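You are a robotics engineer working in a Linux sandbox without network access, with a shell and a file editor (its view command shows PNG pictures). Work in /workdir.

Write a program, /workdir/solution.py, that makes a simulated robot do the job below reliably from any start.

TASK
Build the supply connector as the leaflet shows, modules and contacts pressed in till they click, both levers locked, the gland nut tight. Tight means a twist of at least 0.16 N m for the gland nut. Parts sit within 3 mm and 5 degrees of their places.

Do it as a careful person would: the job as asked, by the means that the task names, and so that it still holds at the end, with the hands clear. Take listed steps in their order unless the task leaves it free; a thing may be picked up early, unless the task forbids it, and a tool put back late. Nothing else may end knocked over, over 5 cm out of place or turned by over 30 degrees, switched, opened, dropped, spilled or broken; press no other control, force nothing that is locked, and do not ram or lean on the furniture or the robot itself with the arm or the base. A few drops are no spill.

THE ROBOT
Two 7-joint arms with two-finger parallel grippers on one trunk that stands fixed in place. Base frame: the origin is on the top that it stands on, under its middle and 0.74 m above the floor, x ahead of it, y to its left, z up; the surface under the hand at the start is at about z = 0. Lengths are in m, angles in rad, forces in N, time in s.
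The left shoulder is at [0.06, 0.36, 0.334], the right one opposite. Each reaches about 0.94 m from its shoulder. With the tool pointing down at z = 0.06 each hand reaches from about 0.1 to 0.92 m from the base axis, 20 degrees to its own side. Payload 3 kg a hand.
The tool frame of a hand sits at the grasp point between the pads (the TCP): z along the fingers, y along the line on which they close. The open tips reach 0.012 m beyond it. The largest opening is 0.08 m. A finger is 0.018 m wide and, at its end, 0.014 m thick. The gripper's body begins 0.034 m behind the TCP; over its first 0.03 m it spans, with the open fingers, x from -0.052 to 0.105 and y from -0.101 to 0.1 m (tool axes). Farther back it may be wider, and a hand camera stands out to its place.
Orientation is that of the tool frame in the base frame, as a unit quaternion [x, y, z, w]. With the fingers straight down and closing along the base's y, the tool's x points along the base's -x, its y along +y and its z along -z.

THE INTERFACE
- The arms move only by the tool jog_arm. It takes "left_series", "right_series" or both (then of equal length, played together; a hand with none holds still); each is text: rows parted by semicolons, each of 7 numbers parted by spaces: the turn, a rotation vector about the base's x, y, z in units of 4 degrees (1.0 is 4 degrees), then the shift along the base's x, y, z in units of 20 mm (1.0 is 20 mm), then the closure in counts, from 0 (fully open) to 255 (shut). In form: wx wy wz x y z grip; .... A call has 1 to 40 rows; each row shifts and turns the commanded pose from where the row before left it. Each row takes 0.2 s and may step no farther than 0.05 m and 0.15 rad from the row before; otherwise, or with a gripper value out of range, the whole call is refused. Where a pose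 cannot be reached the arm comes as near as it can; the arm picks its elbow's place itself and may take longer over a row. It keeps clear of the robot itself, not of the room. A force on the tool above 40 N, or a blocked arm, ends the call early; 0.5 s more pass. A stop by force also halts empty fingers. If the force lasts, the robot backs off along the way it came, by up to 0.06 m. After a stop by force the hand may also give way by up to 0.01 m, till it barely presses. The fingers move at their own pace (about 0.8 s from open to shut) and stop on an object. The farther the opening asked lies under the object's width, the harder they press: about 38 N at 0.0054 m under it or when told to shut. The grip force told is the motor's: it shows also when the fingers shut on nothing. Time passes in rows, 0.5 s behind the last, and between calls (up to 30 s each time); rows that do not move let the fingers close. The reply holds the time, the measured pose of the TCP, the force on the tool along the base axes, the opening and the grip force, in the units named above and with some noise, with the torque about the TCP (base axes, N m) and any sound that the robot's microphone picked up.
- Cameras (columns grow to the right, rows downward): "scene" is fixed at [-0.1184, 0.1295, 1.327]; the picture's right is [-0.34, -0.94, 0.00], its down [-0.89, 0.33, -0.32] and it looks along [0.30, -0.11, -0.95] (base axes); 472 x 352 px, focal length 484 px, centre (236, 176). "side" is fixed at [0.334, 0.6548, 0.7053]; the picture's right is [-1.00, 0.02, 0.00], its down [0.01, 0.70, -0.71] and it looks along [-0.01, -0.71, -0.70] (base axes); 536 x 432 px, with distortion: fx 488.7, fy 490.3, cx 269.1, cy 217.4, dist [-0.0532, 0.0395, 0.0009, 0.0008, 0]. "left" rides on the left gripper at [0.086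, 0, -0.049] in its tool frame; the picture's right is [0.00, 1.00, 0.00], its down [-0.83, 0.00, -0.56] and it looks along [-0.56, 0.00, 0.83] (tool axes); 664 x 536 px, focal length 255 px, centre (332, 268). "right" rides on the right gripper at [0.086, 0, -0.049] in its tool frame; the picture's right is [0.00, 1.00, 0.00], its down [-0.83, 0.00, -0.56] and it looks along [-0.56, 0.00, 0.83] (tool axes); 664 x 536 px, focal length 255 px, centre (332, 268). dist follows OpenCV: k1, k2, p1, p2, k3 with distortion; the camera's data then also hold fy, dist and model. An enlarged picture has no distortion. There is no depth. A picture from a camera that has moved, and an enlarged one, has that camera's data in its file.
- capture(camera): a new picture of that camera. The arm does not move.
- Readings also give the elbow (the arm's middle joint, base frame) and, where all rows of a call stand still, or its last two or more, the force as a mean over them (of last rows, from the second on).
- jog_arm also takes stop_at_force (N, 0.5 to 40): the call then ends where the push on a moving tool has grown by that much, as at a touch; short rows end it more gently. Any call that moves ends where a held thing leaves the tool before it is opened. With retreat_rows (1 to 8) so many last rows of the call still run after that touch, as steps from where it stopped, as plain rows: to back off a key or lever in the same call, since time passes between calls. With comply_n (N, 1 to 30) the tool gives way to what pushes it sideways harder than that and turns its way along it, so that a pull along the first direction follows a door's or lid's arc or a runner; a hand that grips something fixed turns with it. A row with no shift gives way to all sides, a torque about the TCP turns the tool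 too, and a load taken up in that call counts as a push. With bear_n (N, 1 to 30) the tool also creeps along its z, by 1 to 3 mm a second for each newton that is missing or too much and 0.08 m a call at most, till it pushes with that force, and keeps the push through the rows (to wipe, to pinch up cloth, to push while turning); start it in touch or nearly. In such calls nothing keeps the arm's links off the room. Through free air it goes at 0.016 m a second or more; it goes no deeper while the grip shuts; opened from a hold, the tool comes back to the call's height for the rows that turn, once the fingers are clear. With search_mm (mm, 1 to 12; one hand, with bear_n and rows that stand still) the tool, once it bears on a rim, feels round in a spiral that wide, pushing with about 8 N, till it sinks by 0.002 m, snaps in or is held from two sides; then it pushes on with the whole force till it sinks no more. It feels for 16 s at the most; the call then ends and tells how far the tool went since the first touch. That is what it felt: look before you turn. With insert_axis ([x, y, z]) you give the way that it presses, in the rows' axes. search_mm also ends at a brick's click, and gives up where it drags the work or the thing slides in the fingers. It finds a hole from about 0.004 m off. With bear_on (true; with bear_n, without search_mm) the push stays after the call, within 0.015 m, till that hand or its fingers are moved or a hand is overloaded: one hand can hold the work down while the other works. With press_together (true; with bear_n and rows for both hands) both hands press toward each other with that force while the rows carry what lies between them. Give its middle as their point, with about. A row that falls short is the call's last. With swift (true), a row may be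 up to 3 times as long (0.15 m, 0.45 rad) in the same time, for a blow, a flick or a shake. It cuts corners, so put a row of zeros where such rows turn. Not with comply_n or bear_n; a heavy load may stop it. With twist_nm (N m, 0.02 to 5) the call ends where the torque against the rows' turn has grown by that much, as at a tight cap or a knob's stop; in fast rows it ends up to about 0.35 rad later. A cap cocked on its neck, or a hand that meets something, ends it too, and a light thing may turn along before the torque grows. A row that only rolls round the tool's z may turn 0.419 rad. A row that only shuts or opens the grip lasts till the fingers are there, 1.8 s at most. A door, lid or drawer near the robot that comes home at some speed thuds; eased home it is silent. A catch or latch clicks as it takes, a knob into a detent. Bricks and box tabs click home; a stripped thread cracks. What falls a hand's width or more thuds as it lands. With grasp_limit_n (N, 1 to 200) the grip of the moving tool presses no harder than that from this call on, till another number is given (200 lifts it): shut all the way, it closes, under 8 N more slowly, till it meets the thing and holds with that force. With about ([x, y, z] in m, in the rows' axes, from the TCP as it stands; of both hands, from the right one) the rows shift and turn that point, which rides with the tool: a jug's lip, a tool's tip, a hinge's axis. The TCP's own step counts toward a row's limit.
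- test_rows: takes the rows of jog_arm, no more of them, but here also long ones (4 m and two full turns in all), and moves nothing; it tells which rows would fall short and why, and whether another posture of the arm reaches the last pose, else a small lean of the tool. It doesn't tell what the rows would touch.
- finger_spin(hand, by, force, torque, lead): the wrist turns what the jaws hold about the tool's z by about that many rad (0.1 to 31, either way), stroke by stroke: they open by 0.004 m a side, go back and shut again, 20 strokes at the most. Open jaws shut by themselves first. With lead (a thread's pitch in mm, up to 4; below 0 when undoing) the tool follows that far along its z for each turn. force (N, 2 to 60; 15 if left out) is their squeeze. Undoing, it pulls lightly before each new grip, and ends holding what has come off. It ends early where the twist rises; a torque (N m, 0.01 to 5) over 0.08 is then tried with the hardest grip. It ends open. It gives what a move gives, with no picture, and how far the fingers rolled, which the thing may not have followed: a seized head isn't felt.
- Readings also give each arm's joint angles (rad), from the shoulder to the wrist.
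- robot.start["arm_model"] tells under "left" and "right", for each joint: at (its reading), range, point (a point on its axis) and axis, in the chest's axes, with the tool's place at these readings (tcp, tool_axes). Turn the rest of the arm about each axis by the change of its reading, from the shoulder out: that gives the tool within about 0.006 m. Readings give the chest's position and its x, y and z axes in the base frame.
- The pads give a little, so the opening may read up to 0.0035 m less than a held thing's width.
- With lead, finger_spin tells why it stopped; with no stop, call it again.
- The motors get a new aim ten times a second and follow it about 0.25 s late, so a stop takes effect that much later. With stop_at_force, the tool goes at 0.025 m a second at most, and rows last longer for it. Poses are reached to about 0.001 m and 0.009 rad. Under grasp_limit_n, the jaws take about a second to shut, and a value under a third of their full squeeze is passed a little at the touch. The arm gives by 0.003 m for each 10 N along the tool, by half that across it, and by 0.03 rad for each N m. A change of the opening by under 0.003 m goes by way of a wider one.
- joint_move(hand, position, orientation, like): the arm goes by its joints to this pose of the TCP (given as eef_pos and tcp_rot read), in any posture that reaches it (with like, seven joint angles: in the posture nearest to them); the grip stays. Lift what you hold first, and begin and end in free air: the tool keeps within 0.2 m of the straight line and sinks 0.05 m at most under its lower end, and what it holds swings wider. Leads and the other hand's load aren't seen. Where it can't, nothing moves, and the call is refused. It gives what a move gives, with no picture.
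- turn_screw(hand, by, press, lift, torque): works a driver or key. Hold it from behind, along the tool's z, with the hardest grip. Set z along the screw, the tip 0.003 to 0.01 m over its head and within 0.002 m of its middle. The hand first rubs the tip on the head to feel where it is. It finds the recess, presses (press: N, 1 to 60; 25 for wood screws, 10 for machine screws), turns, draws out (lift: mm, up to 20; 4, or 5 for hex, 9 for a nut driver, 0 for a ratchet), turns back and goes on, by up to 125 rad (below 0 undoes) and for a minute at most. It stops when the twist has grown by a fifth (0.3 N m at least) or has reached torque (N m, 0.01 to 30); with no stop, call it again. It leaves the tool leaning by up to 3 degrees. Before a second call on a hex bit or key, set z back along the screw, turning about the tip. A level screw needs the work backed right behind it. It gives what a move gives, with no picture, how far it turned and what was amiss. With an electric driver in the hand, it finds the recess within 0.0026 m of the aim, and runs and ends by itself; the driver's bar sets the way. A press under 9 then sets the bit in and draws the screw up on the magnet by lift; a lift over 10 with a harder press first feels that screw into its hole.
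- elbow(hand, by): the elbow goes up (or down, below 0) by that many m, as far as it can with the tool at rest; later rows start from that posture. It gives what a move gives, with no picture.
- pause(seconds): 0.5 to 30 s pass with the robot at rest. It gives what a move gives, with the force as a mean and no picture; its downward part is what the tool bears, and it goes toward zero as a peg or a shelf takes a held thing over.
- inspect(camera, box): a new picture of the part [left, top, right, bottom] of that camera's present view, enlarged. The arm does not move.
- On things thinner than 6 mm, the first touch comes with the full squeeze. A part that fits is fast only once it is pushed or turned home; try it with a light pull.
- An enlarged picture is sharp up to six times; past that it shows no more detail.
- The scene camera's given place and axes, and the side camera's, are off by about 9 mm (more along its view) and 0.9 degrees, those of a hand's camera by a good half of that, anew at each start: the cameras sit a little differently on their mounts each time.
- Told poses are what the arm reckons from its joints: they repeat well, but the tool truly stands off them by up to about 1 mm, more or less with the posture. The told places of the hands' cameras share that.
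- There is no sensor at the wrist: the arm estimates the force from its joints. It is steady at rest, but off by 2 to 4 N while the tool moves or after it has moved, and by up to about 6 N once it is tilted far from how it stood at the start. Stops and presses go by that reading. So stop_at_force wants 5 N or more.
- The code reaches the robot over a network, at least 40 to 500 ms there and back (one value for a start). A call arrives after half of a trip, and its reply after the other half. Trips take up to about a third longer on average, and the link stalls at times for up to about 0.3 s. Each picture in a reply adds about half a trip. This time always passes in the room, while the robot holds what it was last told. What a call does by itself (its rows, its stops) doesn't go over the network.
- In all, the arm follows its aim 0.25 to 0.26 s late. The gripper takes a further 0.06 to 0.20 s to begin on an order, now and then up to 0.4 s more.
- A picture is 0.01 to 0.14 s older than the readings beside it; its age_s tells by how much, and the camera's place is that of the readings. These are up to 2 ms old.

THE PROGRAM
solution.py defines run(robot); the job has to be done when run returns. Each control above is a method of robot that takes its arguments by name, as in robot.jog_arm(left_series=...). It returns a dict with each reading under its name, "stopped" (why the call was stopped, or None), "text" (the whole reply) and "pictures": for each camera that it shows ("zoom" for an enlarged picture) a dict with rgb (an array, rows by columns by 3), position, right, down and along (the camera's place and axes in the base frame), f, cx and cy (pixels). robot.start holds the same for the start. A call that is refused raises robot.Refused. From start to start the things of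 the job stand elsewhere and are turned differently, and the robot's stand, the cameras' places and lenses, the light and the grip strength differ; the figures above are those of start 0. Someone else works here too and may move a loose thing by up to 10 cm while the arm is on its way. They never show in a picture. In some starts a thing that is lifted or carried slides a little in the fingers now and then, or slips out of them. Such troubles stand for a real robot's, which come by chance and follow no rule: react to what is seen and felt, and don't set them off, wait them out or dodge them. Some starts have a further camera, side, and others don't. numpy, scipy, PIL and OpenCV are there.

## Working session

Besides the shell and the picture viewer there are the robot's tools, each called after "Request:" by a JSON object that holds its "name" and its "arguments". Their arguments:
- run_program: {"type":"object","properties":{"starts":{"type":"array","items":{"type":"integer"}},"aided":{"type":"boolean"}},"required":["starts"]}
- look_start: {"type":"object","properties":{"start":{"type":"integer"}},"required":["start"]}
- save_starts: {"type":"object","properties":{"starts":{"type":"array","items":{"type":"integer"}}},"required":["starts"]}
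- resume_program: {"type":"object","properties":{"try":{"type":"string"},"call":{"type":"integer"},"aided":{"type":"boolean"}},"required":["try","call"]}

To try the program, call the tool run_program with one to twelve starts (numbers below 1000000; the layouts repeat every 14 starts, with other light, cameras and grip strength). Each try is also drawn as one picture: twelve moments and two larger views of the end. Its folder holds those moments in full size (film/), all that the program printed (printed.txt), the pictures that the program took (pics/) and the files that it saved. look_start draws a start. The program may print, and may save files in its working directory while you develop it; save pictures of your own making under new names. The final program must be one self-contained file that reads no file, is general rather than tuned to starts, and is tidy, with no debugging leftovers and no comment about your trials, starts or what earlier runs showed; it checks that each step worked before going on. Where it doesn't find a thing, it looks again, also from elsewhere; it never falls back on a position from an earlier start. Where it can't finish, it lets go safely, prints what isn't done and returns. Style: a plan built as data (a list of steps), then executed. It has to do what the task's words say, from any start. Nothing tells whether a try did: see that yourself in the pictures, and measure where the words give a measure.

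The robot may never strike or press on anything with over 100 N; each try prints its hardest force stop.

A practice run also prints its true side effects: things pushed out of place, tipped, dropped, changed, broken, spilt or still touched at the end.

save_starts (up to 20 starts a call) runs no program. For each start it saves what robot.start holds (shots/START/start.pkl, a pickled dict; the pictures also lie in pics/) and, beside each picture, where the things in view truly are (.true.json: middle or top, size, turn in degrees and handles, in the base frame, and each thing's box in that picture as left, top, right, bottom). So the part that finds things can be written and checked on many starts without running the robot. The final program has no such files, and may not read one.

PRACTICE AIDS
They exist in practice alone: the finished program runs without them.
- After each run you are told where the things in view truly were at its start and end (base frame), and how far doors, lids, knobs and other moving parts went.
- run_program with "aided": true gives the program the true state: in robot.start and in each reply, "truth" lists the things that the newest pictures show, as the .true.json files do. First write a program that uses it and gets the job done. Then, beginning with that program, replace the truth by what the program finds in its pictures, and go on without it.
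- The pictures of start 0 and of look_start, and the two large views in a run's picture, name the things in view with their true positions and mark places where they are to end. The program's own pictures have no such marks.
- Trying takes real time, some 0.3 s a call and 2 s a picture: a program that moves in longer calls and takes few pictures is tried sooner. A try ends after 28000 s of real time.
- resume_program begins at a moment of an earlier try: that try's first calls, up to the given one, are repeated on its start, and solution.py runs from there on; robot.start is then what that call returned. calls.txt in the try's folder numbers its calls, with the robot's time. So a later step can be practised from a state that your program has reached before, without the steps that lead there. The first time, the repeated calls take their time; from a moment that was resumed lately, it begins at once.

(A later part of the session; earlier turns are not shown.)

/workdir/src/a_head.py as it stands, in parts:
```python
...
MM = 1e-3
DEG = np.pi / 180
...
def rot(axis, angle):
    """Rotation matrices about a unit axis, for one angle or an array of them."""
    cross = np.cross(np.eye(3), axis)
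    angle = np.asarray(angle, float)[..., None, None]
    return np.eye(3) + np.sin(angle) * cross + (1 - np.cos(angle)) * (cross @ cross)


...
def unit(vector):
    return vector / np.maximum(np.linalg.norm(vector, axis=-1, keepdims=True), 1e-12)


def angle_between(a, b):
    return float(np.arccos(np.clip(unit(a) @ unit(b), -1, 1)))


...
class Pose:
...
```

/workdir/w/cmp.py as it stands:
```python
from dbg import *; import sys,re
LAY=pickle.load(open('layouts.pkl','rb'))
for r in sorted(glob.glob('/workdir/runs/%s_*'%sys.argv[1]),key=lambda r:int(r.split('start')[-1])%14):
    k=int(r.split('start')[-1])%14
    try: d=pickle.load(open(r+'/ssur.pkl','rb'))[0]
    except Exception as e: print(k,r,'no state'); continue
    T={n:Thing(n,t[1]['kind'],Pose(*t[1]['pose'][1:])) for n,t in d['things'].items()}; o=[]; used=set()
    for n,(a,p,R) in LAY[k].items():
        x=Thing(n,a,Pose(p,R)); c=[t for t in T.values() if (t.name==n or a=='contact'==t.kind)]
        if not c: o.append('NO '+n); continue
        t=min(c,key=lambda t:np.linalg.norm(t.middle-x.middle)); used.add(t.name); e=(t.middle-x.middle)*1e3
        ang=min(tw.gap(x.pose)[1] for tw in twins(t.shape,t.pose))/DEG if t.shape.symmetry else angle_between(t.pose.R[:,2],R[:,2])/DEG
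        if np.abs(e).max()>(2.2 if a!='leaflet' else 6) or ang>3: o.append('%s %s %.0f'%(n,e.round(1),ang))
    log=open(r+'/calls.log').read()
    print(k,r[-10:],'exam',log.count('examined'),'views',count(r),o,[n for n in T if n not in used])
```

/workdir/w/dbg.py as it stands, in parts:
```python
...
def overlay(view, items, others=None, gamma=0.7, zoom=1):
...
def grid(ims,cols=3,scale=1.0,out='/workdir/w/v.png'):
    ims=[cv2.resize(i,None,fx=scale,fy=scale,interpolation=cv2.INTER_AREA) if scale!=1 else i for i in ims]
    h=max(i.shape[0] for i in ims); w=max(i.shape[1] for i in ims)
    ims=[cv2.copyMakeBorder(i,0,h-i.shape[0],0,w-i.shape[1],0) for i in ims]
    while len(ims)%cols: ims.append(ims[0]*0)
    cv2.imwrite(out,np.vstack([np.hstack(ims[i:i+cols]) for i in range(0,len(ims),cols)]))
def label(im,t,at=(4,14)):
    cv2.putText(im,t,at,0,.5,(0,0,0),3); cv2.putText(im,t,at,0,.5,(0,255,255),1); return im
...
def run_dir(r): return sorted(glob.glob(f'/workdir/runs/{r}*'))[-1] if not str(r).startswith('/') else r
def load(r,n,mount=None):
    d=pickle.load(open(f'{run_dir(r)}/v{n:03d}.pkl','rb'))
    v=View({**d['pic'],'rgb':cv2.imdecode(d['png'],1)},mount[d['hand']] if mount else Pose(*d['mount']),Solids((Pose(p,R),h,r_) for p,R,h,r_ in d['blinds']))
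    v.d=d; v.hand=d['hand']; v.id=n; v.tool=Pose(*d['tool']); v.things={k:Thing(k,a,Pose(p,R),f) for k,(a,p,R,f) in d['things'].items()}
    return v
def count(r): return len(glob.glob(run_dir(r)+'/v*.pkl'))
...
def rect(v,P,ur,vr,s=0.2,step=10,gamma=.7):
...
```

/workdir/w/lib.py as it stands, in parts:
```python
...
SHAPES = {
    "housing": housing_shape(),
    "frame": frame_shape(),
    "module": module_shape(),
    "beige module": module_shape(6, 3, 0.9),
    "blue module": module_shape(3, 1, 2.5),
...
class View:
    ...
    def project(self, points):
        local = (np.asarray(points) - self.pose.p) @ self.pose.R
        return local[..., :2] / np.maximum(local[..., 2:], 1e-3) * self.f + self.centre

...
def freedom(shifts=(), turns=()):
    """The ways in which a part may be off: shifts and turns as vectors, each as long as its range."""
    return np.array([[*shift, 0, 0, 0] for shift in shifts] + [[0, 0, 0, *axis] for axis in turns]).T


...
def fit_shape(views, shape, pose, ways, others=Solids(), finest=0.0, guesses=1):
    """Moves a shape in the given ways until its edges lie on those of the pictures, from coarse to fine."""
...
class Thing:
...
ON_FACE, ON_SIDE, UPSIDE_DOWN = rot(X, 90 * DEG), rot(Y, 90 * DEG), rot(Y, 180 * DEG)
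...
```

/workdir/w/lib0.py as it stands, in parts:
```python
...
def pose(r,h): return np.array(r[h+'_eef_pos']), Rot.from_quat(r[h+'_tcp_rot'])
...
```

Request:
{"name": "run_program", "arguments": {"starts": [42,46,48,49,51,52,54]}}

```text
start 42: the program ran to its end; ended at 86 s after 75 calls; force stops 0; side effects: none; picture: runs/035_start42/film.png
truly, at the start (base frame, m): module frame middle [0.367, 0.086, 0.009], turned -79.0 degrees; red gasket middle [0.216, -0.255, 0.013], turned -95.0 degrees; connector hood middle [0.449, -0.334, 0.04], turned -97.0 degrees; blue gland plug middle [0.35, -0.139, 0.012], turned -155.0 degrees; beige signal module middle [0.371, 0.259, 0.018], turned 15.0 degrees; blue air module middle [0.131, -0.084, 0.018], turned -38.0 degrees; black power module middle [0.263, 0.19, 0.018], turned 6.0 degrees; green data module middle [0.234, 0.285, 0.022], turned 26.0 degrees; orange motor module middle [0.039, 0.22, 0.018], turned -63.0 degrees; white coax module middle [0.446, 0.172, 0.018], turned -126.0 degrees; power contact middle [0.323, -0.054, 0.017], turned 4.0 degrees; power contact middle [0.062, -0.139, 0.017], turned 33.0 degrees; gland nut middle [0.349, -0.339, 0.013], turned -115.0 degrees; connector leaflet middle [0.624, 0.056, 0.133], turned -77.0 degrees; contact rack middle [0.37, -0.065, 0.009], turned -90.0 degrees; right locking lever middle [0.255, -0.083, 0.027], turned to 48.0 degrees (shut 0.0, open 48.0)
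truly, at the end (base frame, m): module frame middle [0.367, 0.086, 0.009], turned -79.0 degrees; red gasket middle [0.216, -0.255, 0.013], turned -95.0 degrees; connector hood middle [0.449, -0.334, 0.04], turned -97.0 degrees; blue gland plug middle [0.35, -0.139, 0.012], turned -155.0 degrees; beige signal module middle [0.371, 0.259, 0.018], turned 15.0 degrees; blue air module middle [0.131, -0.084, 0.018], turned -38.0 degrees; black power module middle [0.263, 0.19, 0.018], turned 6.0 degrees; green data module middle [0.234, 0.285, 0.022], turned 26.0 degrees; orange motor module middle [0.039, 0.22, 0.018], turned -63.0 degrees; white coax module middle [0.446, 0.172, 0.018], turned -126.0 degrees; power contact middle [0.323, -0.054, 0.017], turned 4.0 degrees; power contact middle [0.062, -0.139, 0.017], turned 33.0 degrees; gland nut middle [0.349, -0.339, 0.013], turned -115.0 degrees; module tray middle [0.255, 0.351, 0.006], turned -87.0 degrees
truly, parts that move: right locking lever turns from 0 (shut) to 48 (open) degrees: 48 at the start, 48 to 48 on the way, 48 at the end; left locking lever turns from 0 (shut) to 48 (open) degrees: 48 at the start, 48 to 48 on the way, 48 at the end
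missing []

start 46: the program ran to its end; ended at 77 s after 78 calls; force stops 0; side effects: none; picture: runs/035_start46/film.png
truly, at the start (base frame, m): module frame middle [0.369, -0.101, 0.009], turned -91.0 degrees; red gasket middle [0.172, -0.479, 0.013], turned -68.0 degrees; connector hood middle [0.334, -0.439, 0.04], turned -90.0 degrees; blue gland plug middle [0.458, -0.492, 0.012], turned -54.0 degrees; beige signal module middle [0.434, -0.099, 0.018], turned 38.0 degrees; blue air module middle [0.125, 0.072, 0.018], turned -143.0 degrees; black power module middle [0.246, 0.065, 0.022], turned -122.0 degrees; green data module middle [0.141, 0.277, 0.018], turned -26.0 degrees; orange motor module middle [0.061, -0.087, 0.018], turned -17.0 degrees; white coax module middle [0.374, 0.039, 0.018], turned 42.0 degrees; power contact middle [0.424, -0.285, 0.017], turned -178.0 degrees; power contact middle [0.142, -0.195, 0.017], turned 102.0 degrees; gland nut middle [0.342, -0.605, 0.013], turned 174.0 degrees; connector leaflet middle [0.599, -0.138, 0.133], turned -97.0 degrees; contact rack middle [0.37, -0.265, 0.009], turned -90.0 degrees; left locking lever middle [0.255, -0.077, 0.027], turned to 48.0 degrees (shut 0.0, open 48.0)
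truly, at the end (base frame, m): module frame middle [0.369, -0.101, 0.009], turned -91.0 degrees; red gasket middle [0.172, -0.479, 0.013], turned -68.0 degrees; connector hood middle [0.334, -0.439, 0.04], turned -90.0 degrees; blue gland plug middle [0.458, -0.492, 0.012], turned -54.0 degrees; beige signal module middle [0.434, -0.099, 0.018], turned 38.0 degrees; blue air module middle [0.125, 0.072, 0.018], turned -143.0 degrees; black power module middle [0.246, 0.065, 0.022], turned -122.0 degrees; green data module middle [0.141, 0.277, 0.018], turned -26.0 degrees; orange motor module middle [0.061, -0.087, 0.018], turned -17.0 degrees; white coax module middle [0.374, 0.039, 0.018], turned 42.0 degrees; power contact middle [0.424, -0.285, 0.017], turned -178.0 degrees; power contact middle [0.142, -0.195, 0.017], turned 102.0 degrees; gland nut middle [0.342, -0.605, 0.013], turned 174.0 degrees; module tray middle [0.265, 0.115, 0.006], turned -90.0 degrees; left locking lever middle [0.255, -0.077, 0.027], turned to 48.0 degrees (shut 0.0, open 48.0)
truly, parts that move: left locking lever turns from 0 (shut) to 48 (open) degrees: 48 at the start, 48 to 48 on the way, 48 at the end; right locking lever turns from 0 (shut) to 48 (open) degrees: 48 at the start, 48 to 48 on the way, 48 at the end
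missing []

start 48: the program ran to its end; ended at 128 s after 85 calls; force stops 0; side effects: none; picture: runs/035_start48/film.png
truly, at the start (base frame, m): module frame middle [0.417, -0.077, 0.009], turned -122.0 degrees; red gasket middle [0.161, -0.481, 0.013], turned -98.0 degrees; connector hood middle [0.246, -0.683, 0.04], turned 27.0 degrees; blue gland plug middle [0.471, -0.393, 0.012], turned -49.0 degrees; beige signal module middle [0.375, 0.076, 0.009], turned 25.0 degrees; blue air module middle [0.07, -0.049, 0.018], turned 12.0 degrees; black power module middle [0.435, 0.23, 0.018], turned 0.0 degrees; green data module middle [0.303, 0.222, 0.022], turned -4.0 degrees; orange motor module middle [0.056, 0.097, 0.018], turned -48.0 degrees; white coax module middle [0.374, 0.021, 0.018], turned 72.0 degrees; power contact middle [0.459, 0.047, 0.017], turned -148.0 degrees; power contact middle [0.15, -0.226, 0.017], turned 168.0 degrees; gland nut middle [0.375, -0.527, 0.013], turned 95.0 degrees; connector leaflet middle [0.604, -0.099, 0.133], turned -93.0 degrees; right locking lever middle [0.255, -0.283, 0.027], turned to 48.0 degrees (shut 0.0, open 48.0); contact rack middle [0.37, -0.265, 0.009], turned -90.0 degrees
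truly, at the end (base frame, m): module frame middle [0.417, -0.077, 0.009], turned -122.0 degrees; red gasket middle [0.161, -0.481, 0.013], turned -98.0 degrees; connector hood middle [0.246, -0.683, 0.04], turned 27.0 degrees; blue gland plug middle [0.471, -0.393, 0.012], turned -49.0 degrees; beige signal module middle [0.375, 0.076, 0.009], turned 25.0 degrees; blue air module middle [0.07, -0.049, 0.018], turned 12.0 degrees; black power module middle [0.435, 0.23, 0.018], turned 0.0 degrees; green data module middle [0.303, 0.222, 0.022], turned -4.0 degrees; orange motor module middle [0.056, 0.097, 0.018], turned -48.0 degrees; white coax module middle [0.374, 0.021, 0.018], turned 72.0 degrees; power contact middle [0.459, 0.047, 0.017], turned -148.0 degrees; power contact middle [0.15, -0.226, 0.017], turned 168.0 degrees; gland nut middle [0.375, -0.527, 0.013], turned 95.0 degrees; module tray middle [0.262, 0.155, 0.006], turned -89.0 degrees; left locking lever middle [0.255, -0.077, 0.027], turned to 48.0 degrees (shut 0.0, open 48.0); connector leaflet middle [0.604, -0.099, 0.133], turned -93.0 degrees
truly, parts that move: right locking lever turns from 0 (shut) to 48 (open) degrees: 48 at the start, 48 to 48 on the way, 48 at the end; left locking lever turns from 0 (shut) to 48 (open) degrees: 48 at the start, 48 to 48 on the way, 48 at the end
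missing []

start 49: the program ran to its end; ended at 187 s after 100 calls; force stops 0; side effects: none; picture: runs/035_start49/film.png
truly, at the start (base frame, m): module frame middle [0.426, 0.161, 0.009], turned -90.0 degrees; red gasket middle [0.327, -0.34, 0.013], turned -110.0 degrees; connector hood middle [0.178, -0.601, 0.04], turned 168.0 degrees; blue gland plug middle [0.433, -0.2, 0.012], turned -34.0 degrees; beige signal module middle [0.093, 0.097, 0.018], turned 146.0 degrees; blue air module middle [0.371, 0.186, 0.018], turned -14.0 degrees; black power module middle [0.486, 0.333, 0.018], turned -141.0 degrees; green data module middle [0.358, 0.361, 0.018], turned 74.0 degrees; orange motor module middle [0.132, 0.043, 0.018], turned -86.0 degrees; white coax module middle [0.132, -0.004, 0.018], turned -54.0 degrees; power contact middle [0.377, 0.048, 0.017], turned 150.0 degrees; power contact middle [0.312, -0.197, 0.015], turned -84.0 degrees; gland nut middle [0.01, -0.219, 0.013], turned -63.0 degrees; connector leaflet middle [0.6, 0.015, 0.133], turned -99.0 degrees; contact rack middle [0.37, -0.165, 0.009], turned -90.0 degrees; gasket rest middle [0.327, -0.34, 0.005], turned -110.0 degrees
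truly, at the end (base frame, m): module frame middle [0.426, 0.161, 0.009], turned -90.0 degrees; red gasket middle [0.327, -0.34, 0.013], turned -110.0 degrees; connector hood middle [0.178, -0.601, 0.04], turned 168.0 degrees; blue gland plug middle [0.433, -0.2, 0.012], turned -34.0 degrees; beige signal module middle [0.093, 0.097, 0.018], turned 146.0 degrees; blue air module middle [0.371, 0.186, 0.018], turned -14.0 degrees; black power module middle [0.486, 0.333, 0.018], turned -141.0 degrees; green data module middle [0.358, 0.361, 0.018], turned 74.0 degrees; orange motor module middle [0.132, 0.043, 0.018], turned -86.0 degrees; white coax module middle [0.132, -0.004, 0.018], turned -54.0 degrees; power contact middle [0.377, 0.048, 0.017], turned 150.0 degrees; power contact middle [0.312, -0.197, 0.015], turned -84.0 degrees; gland nut middle [0.01, -0.219, 0.013], turned -63.0 degrees; gasket rest middle [0.327, -0.34, 0.005], turned -110.0 degrees; right locking lever middle [0.255, -0.183, 0.027], turned to 48.0 degrees (shut 0.0, open 48.0); contact rack middle [0.37, -0.165, 0.009], turned -90.0 degrees
truly, parts that move: left locking lever turns from 0 (shut) to 48 (open) degrees: 48 at the start, 48 to 48 on the way, 48 at the end; right locking lever turns from 0 (shut) to 48 (open) degrees: 48 at the start, 48 to 48 on the way, 48 at the end
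missing []

start 51: the program ran to its end; ended at 144 s after 94 calls; force stops 0; side effects: none; picture: runs/035_start51/film.png
truly, at the start (base frame, m): module frame middle [0.396, 0.035, 0.009], turned 80.0 degrees; red gasket middle [0.25, -0.308, 0.013], turned -94.0 degrees; connector hood middle [0.356, -0.267, 0.04], turned 93.0 degrees; blue gland plug middle [0.449, -0.421, 0.012], turned 75.0 degrees; beige signal module middle [0.279, 0.123, 0.018], turned -151.0 degrees; blue air module middle [0.13, -0.029, 0.018], turned -6.0 degrees; black power module middle [0.042, 0.188, 0.018], turned -102.0 degrees; green data module middle [0.397, 0.216, 0.018], turned -20.0 degrees; orange motor module middle [0.086, -0.047, 0.018], turned 125.0 degrees; white coax module middle [0.375, 0.275, 0.018], turned -175.0 degrees; power contact middle [0.148, -0.18, 0.017], turned -6.0 degrees; power contact middle [0.165, -0.319, 0.005], turned -89.0 degrees; gland nut middle [0.451, -0.316, 0.013], turned -169.0 degrees; connector leaflet middle [0.56, 0.039, 0.133], turned -95.0 degrees; contact rack middle [0.37, -0.115, 0.009], turned -90.0 degrees
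truly, at the end (base frame, m): module frame middle [0.396, 0.035, 0.009], turned 80.0 degrees; red gasket middle [0.25, -0.308, 0.013], turned -94.0 degrees; connector hood middle [0.356, -0.267, 0.04], turned 93.0 degrees; blue gland plug middle [0.449, -0.421, 0.012], turned 75.0 degrees; beige signal module middle [0.279, 0.123, 0.018], turned -151.0 degrees; blue air module middle [0.13, -0.029, 0.018], turned -6.0 degrees; black power module middle [0.042, 0.188, 0.018], turned -102.0 degrees; green data module middle [0.397, 0.216, 0.018], turned -20.0 degrees; orange motor module middle [0.086, -0.047, 0.018], turned 125.0 degrees; white coax module middle [0.375, 0.275, 0.018], turned -175.0 degrees; power contact middle [0.148, -0.18, 0.017], turned -6.0 degrees; power contact middle [0.165, -0.319, 0.005], turned -89.0 degrees; gland nut middle [0.451, -0.316, 0.013], turned -169.0 degrees; gasket rest middle [0.25, -0.308, 0.005], turned -94.0 degrees; right locking lever middle [0.255, -0.133, 0.027], turned to 48.0 degrees (shut 0.0, open 48.0); contact rack middle [0.37, -0.115, 0.009], turned -90.0 degrees
truly, parts that move: left locking lever turns from 0 (shut) to 48 (open) degrees: 48 at the start, 48 to 48 on the way, 48 at the end; right locking lever turns from 0 (shut) to 48 (open) degrees: 48 at the start, 48 to 48 on the way, 48 at the end
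missing []

start 52: the program ran to its end; ended at 202 s after 105 calls; force stops 0; side effects: none; picture: runs/035_start52/film.png
truly, at the start (base frame, m): module frame middle [0.36, 0.066, 0.009], turned -91.0 degrees; red gasket middle [0.221, -0.24, 0.013], turned -103.0 degrees; connector hood middle [0.481, -0.399, 0.04], turned -140.0 degrees; blue gland plug middle [0.394, -0.281, 0.012], turned 179.0 degrees; beige signal module middle [0.286, 0.458, 0.022], turned 123.0 degrees; blue air module middle [0.041, 0.199, 0.009], turned -175.0 degrees; black power module middle [0.103, 0.146, 0.018], turned -145.0 degrees; green data module middle [0.249, 0.289, 0.022], turned 100.0 degrees; orange motor module middle [0.404, 0.2, 0.018], turned -87.0 degrees; white coax module middle [0.433, 0.283, 0.018], turned 109.0 degrees; power contact middle [0.426, 0.097, 0.017], turned -109.0 degrees; power contact middle [0.333, -0.244, 0.017], turned -103.0 degrees; gland nut middle [0.076, -0.235, 0.013], turned 81.0 degrees; connector leaflet middle [0.601, 0.001, 0.133], turned -92.0 degrees; module tray middle [0.284, 0.362, 0.006], turned -92.0 degrees; left locking lever middle [0.255, 0.123, 0.027], turned to 48.0 degrees (shut 0.0, open 48.0)
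truly, at the end (base frame, m): module frame middle [0.36, 0.066, 0.009], turned -91.0 degrees; red gasket middle [0.221, -0.24, 0.013], turned -103.0 degrees; connector hood middle [0.481, -0.399, 0.04], turned -140.0 degrees; blue gland plug middle [0.394, -0.281, 0.012], turned 179.0 degrees; beige signal module middle [0.286, 0.458, 0.022], turned 123.0 degrees; blue air module middle [0.041, 0.199, 0.009], turned -175.0 degrees; black power module middle [0.103, 0.146, 0.018], turned -145.0 degrees; green data module middle [0.249, 0.289, 0.022], turned 100.0 degrees; orange motor module middle [0.404, 0.2, 0.018], turned -87.0 degrees; white coax module middle [0.433, 0.283, 0.018], turned 109.0 degrees; power contact middle [0.426, 0.097, 0.017], turned -109.0 degrees; power contact middle [0.333, -0.244, 0.017], turned -103.0 degrees; gland nut middle [0.076, -0.235, 0.013], turned 81.0 degrees; left locking lever middle [0.255, 0.123, 0.027], turned to 48.0 degrees (shut 0.0, open 48.0); right locking lever middle [0.255, -0.083, 0.027], turned to 48.0 degrees (shut 0.0, open 48.0); module tray middle [0.284, 0.362, 0.006], turned -92.0 degrees
truly, parts that move: left locking lever turns from 0 (shut) to 48 (open) degrees: 48 at the start, 48 to 48 on the way, 48 at the end; right locking lever turns from 0 (shut) to 48 (open) degrees: 48 at the start, 48 to 48 on the way, 48 at the end
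missing []

start 54: the program ran to its end; ended at 92 s after 81 calls; force stops 0; side effects: none; picture: runs/035_start54/film.png
truly, at the start (base frame, m): module frame middle [0.399, -0.016, 0.009], turned 137.0 degrees; red gasket middle [0.197, -0.343, 0.013], turned -93.0 degrees; connector hood middle [0.374, -0.474, 0.04], turned 140.0 degrees; blue gland plug middle [0.253, -0.586, 0.012], turned 18.0 degrees; beige signal module middle [0.456, 0.159, 0.018], turned -37.0 degrees; blue air module middle [0.284, 0.396, 0.018], turned -19.0 degrees; black power module middle [0.296, 0.175, 0.022], turned 128.0 degrees; green data module middle [0.427, 0.088, 0.018], turned -110.0 degrees; orange motor module middle [0.241, 0.208, 0.022], turned 52.0 degrees; white coax module middle [0.057, 0.163, 0.018], turned 90.0 degrees; power contact middle [0.163, -0.008, 0.017], turned 91.0 degrees; power contact middle [0.32, -0.22, 0.017], turned 148.0 degrees; gland nut middle [0.329, -0.346, 0.013], turned 21.0 degrees; connector leaflet middle [0.607, -0.102, 0.133], turned -95.0 degrees; contact rack middle [0.37, -0.165, 0.009], turned -90.0 degrees; left locking lever middle [0.255, 0.023, 0.027], turned to 48.0 degrees (shut 0.0, open 48.0)
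truly, at the end (base frame, m): module frame middle [0.399, -0.016, 0.009], turned 137.0 degrees; red gasket middle [0.197, -0.343, 0.013], turned -93.0 degrees; connector hood middle [0.374, -0.474, 0.04], turned 140.0 degrees; blue gland plug middle [0.253, -0.586, 0.012], turned 18.0 degrees; beige signal module middle [0.456, 0.159, 0.018], turned -37.0 degrees; blue air module middle [0.284, 0.396, 0.018], turned -19.0 degrees; black power module middle [0.296, 0.175, 0.022], turned 128.0 degrees; green data module middle [0.427, 0.088, 0.018], turned -110.0 degrees; orange motor module middle [0.241, 0.208, 0.022], turned 52.0 degrees; white coax module middle [0.057, 0.163, 0.018], turned 90.0 degrees; power contact middle [0.163, -0.008, 0.017], turned 91.0 degrees; power contact middle [0.32, -0.22, 0.017], turned 148.0 degrees; gland nut middle [0.329, -0.346, 0.013], turned 21.0 degrees; module tray middle [0.265, 0.215, 0.006], turned -90.0 degrees; left locking lever middle [0.255, 0.023, 0.027], turned to 48.0 degrees (shut 0.0, open 48.0)
truly, parts that move: left locking lever turns from 0 (shut) to 48 (open) degrees: 48 at the start, 48 to 48 on the way, 48 at the end; right locking lever turns from 0 (shut) to 48 (open) degrees: 48 at the start, 48 to 48 on the way, 48 at the end
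missing []
```

```bash
cd /workdir/w; python cmp.py 035; grep -h 'examined\|calib\|leaflet\|cand rest\|cand contact' ../runs/035*/calls.log | cut -c1-170
```

```text
0 35_start42 exam 0 views 46 ['hood [2.8 0.3 0. ] 0'] []
4 35_start46 exam 0 views 48 [] []
6 35_start48 exam 1 views 51 ['beige module [-2.   0.4  0.2] 180', 'nut [-2.5 -0.   0. ] 0'] []
7 35_start49 exam 3 views 56 ['contact2 [ 23.8 -91.1 -14. ] 64'] []
9 35_start51 exam 1 views 49 ['contact2 [0.9 1.  0.4] 90'] []
10 35_start52 exam 1 views 49 ['blue module [ 1.2 -0.5 -0.9] 96', 'rest [ 1.  -2.2  0. ] 0'] []
12 35_start54 exam 0 views 48 [] ['tray']
calib left [ 5.8435  1.3277 -2.8083] [ 0.2752 -0.1206  0.4527] [254.92  20.21   0.31] yaw 0.10 tilt 0.00 0.32525098764408106
calib right [ 4.0057  3.9647 -9.6757] [-0.061  -0.3408  0.1311] [255.08  20.09   1.6 ] yaw -0.02 tilt 0.00 0.5252221885622322
leaflet [532.53  35.85   2.71] yaw 13.30 tilt 0.00 0.46029116686756927
  cand rest [ 216.73 -254.2     0.  ] yaw -4.60 tilt 0.00 0.93
  cand contact [  62.96 -137.96    0.  ] yaw 2.49 tilt 0.00 1.05
  cand contact [323.62 -53.12   0.  ] yaw 1.03 tilt 0.00 0.92
calib left [ 2.4249 -6.7061 -2.5978] [-0.0544  0.3318 -0.2577] [ 254.9  -180.29    0.12] yaw 0.13 tilt 0.00 0.3078427595436414
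calib right [ 5.6113  0.3373 -2.4052] [ 0.0771  0.5681 -0.4081] [ 254.35 -180.37    0.27] yaw 0.00 tilt 0.00 0.3599959676540078
leaflet [ 503.58 -127.63    2.71] yaw -6.54 tilt 0.00 0.3917459998548728
  cand rest [ 171.39 -480.42    0.  ] yaw 22.15 tilt 0.00 0.93
  cand contact [ 423.39 -285.01    0.  ] yaw -0.19 tilt 0.00 0.97
  cand contact [ 140.4  -195.39    0.  ] yaw -0.29 tilt 0.00 0.91
calib left [ 0.3666 -2.197   0.1049] [0.2052 0.2613 0.2586] [ 254.18 -179.39    0.07] yaw 0.05 tilt 0.00 0.3855773238485457
calib right [-0.4879  3.4771  1.0047] [ 0.2665  0.002  -0.447 ] [ 254.31 -179.67   -0.8 ] yaw -0.13 tilt 0.00 0.3206679201779467
leaflet [507.69 -94.69   2.71] yaw -3.68 tilt 0.00 0.37732984282772203
  cand rest [ 159.56 -481.87    0.  ] yaw -7.69 tilt 0.00 0.97
    examined 3 level [389.96  84.45   9.17] yaw -64.64 tilt 90.00 0.60 askew [389.97  84.47   9.27] yaw -64.60 tilt 90.32 0.60 300
  cand contact [ 148.86 -225.89   -0.  ] yaw 0.52 tilt 0.00 1.03
  cand contact [458.2   47.78   0.  ] yaw -0.16 tilt 0.00 0.90
calib left [-9.0334 -0.5369 -3.818 ] [-0.2162 -0.043  -0.0438] [254.54 -79.96  -0.14] yaw 0.14 tilt 0.00 0.2565501773200555
calib right [-0.6449 -5.1117 10.7953] [ 0.1167 -0.184   0.5185] [254.49 -79.95   0.35] yaw -0.07 tilt 0.00 0.3667386075084303
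leaflet [505.33  29.95   2.71] yaw -9.02 tilt 0.00 0.4122882988449234
  cand rest [ 326.07 -340.47   -0.  ] yaw -20.07 tilt 0.00 0.94
  cand contact [376.48  48.35   0.  ] yaw -0.18 tilt 0.00 0.93
  cand contact [ 328.7  -195.81   13.5 ] yaw -87.06 tilt 90.00 0.70
    examined 3 level [ 328.46 -195.12   15.69] yaw -84.47 tilt 90.00 0.46 askew [ 328.42 -195.1    15.8 ] yaw -84.41 tilt 90.25 0.46 155
  cand contact [ 317.19 -393.4     5.5 ] yaw -113.11 tilt 90.00 0.77
    examined 3 level [ 317.75 -392.41    4.65] yaw -110.42 tilt 90.00 0.40 askew [ 317.33 -392.07    0.96] yaw -108.93 tilt 81.19 0.44 68
  cand contact [ 352.29 -294.6     5.5 ] yaw -109.95 tilt 90.00 0.76
    examined 3 level [ 320.19 -281.93    2.96] yaw -109.89 tilt 90.00 0.40 askew [ 319.73 -282.32    0.66] yaw -110.34 tilt 88.90 0.50 43
calib left [ 5.322   1.7837 -4.4086] [ 0.6329  0.1498 -0.2275] [256.16 -29.83   0.64] yaw 0.13 tilt 0.00 0.36567977033300797
calib right [ 0.4515 -2.02    5.8283] [ 0.152  -0.0061  0.1863] [255.27 -30.09   0.17] yaw -0.04 tilt 0.00 0.36761295071494055
leaflet [464.88  47.74   2.71] yaw -5.52 tilt 0.00 0.47049050178796165
  cand rest [ 251.   -308.98    0.  ] yaw -4.02 tilt 0.00 0.96
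  cand contact [ 149.38 -180.78    0.  ] yaw -2.08 tilt 0.00 1.00
  cand contact [ 149.23 -319.04    5.5 ] yaw 91.06 tilt 90.00 0.88
    examined 3 level [ 148.72 -318.52    5.41] yaw 91.15 tilt 90.00 0.55 askew [ 148.75 -318.52    5.2 ] yaw 91.10 tilt 89.33 0.58 166
calib left [ 1.5786  2.1374 -3.0745] [0.086  0.1542 0.4858] [255.77  19.14  -0.87] yaw 0.12 tilt 0.00 0.4883869014650303
calib right [2.5207 2.1024 2.9273] [-0.3386  0.0151  0.1594] [255.69  19.52  -0.01] yaw -0.18 tilt 0.00 0.36896028295517697
leaflet [507.55   3.14   2.71] yaw -2.32 tilt 0.00 0.42768360641884506
  cand rest [ 221.98 -242.23    0.  ] yaw -13.34 tilt 0.00 0.88
    examined 3 level [ 38.47 216.55   8.06] yaw 10.50 tilt 90.00 0.68 askew [ 38.46 216.54   8.05] yaw 10.51 tilt 89.97 0.68 305
  cand contact [ 332.87 -245.5     0.  ] yaw -1.32 tilt 0.00 1.03
  cand contact [427.48  95.86   0.  ] yaw 1.04 tilt 0.00 0.95
calib left [-2.1861  1.556   4.1599] [-0.0065 -0.3157 -0.4323] [255.49 -80.23  -0.42] yaw 0.11 tilt 0.00 0.3786213817286782
calib right [ 4.9556 -1.1168  8.0204] [-0.0222 -0.0312  0.3978] [255.87 -79.77   1.05] yaw -0.04 tilt 0.00 0.33239092004460447
leaflet [513.09 -94.48   2.71] yaw -4.75 tilt 0.00 0.47254308216128565
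  cand rest [ 197.29 -343.2     0.  ] yaw -2.70 tilt 0.00 0.92
  cand contact [164.07  -7.99   0.  ] yaw -3.59 tilt 0.00 1.02
  cand contact [ 321.52 -220.21    0.  ] yaw -0.74 tilt 0.00 0.91
```

```bash
cd /workdir/w; cat > t28.py <<'E'
from dbg import *
def ex(r): return [n for n in range(1,count(r)+1) if 'examine' in pickle.load(open(f'{run_dir(r)}/v{n:03d}.pkl','rb'))['caller']]
def state(r,tag): return {n:Thing(n,t[1]['kind'],Pose(*t[1]['pose'][1:])) for n,t in pickle.load(open(run_dir(r)+'/s%s.pkl'%tag,'rb'))[0]['things'].items()}
if __name__=='__main__':
  ims=[]
  for r,name,P in (('035_start49','contact',Pose(np.array([328.46,-195.12,15.69])*MM,rot(Z,-84.47*DEG)@ON_FACE)),('035_start51','second contact',None),('035_start48','beige module',None),('035_start52','blue module',None)):
    T=state(r,'sur'); S=SHAPES.get(name,SHAPES['contact']); P=P or T[name].pose
    for n in ex(r)[:3]:
        v=load(r,n); f=fit_shape([v],S,P,freedom(v.pose.R.T[:2]*MM)); c=v.project(f.pose(S.middle)).astype(int); c=np.clip(c,190,v.size-190)
        ims.append(label(overlay(v,[(S,f.pose)])[c[1]-190:c[1]+190,c[0]-190:c[0]+190],'%.2f'%f.share))
  grid(ims,6,.7)
E
python t28.py
```

```text
(no output)
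```

View /workdir/w/v.png

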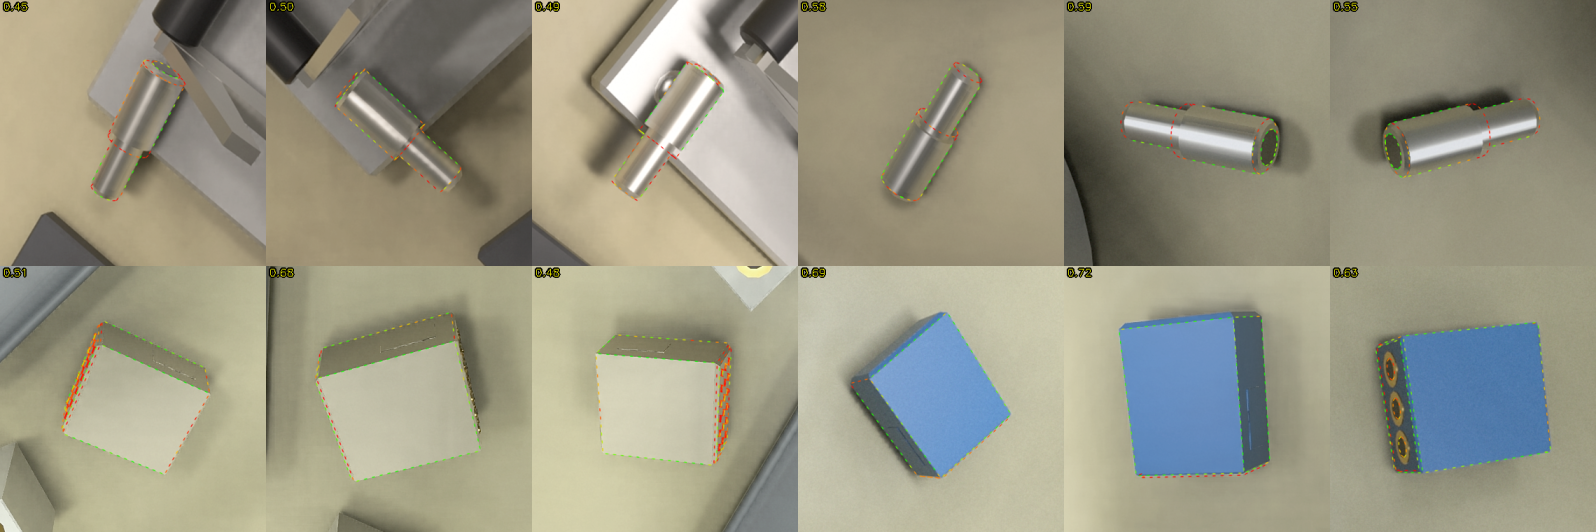

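```bash
cd /workdir/w; cat > t29.py <<'E'
from t28 import *
ims=[]; S=SHAPES['contact']
for r,P,idx in (('035_start49',Pose(np.array([328.46,-195.12,15.69])*MM,rot(Z,-84.47*DEG)@ON_FACE),(1,2)),('035_start51',state('035_start51','sur')['second contact'].pose,(1,))):
    for i in idx:
        v=load(r,ex(r)[i]); Q=fit_shape([v],S,P,freedom(v.pose.R.T[:2]*MM)).pose; a=Q.R[:,2]; b=unit(np.cross(v.pose.p-Q.p,a))
        print(angle_between(v.pose.p-Q.p,a)/DEG)
        ims.append(rect(v,Pose(Q.p,np.c_[a,b,np.cross(a,b)]),(-4,38),(-8,8),.06,2,1))
r='031_start0'
for n in range(109,113):
    v=load(r,n)
    if 'take' in v.d['caller'] and v.d['load']:
        Q=v.tool*Pose(*v.d['load'][1:]); a=Q.R[:,2]; b=unit(np.cross(v.pose.p-Q.p,a)); ims.append(rect(v,Pose(Q.p,np.c_[a,b,np.cross(a,b)]),(-10,32),(-10,10),.075,2,1)); break
grid(ims,2)
E
python t29.py
```

```text
83.23503769419756
86.76460720839675
57.21177844760315
```

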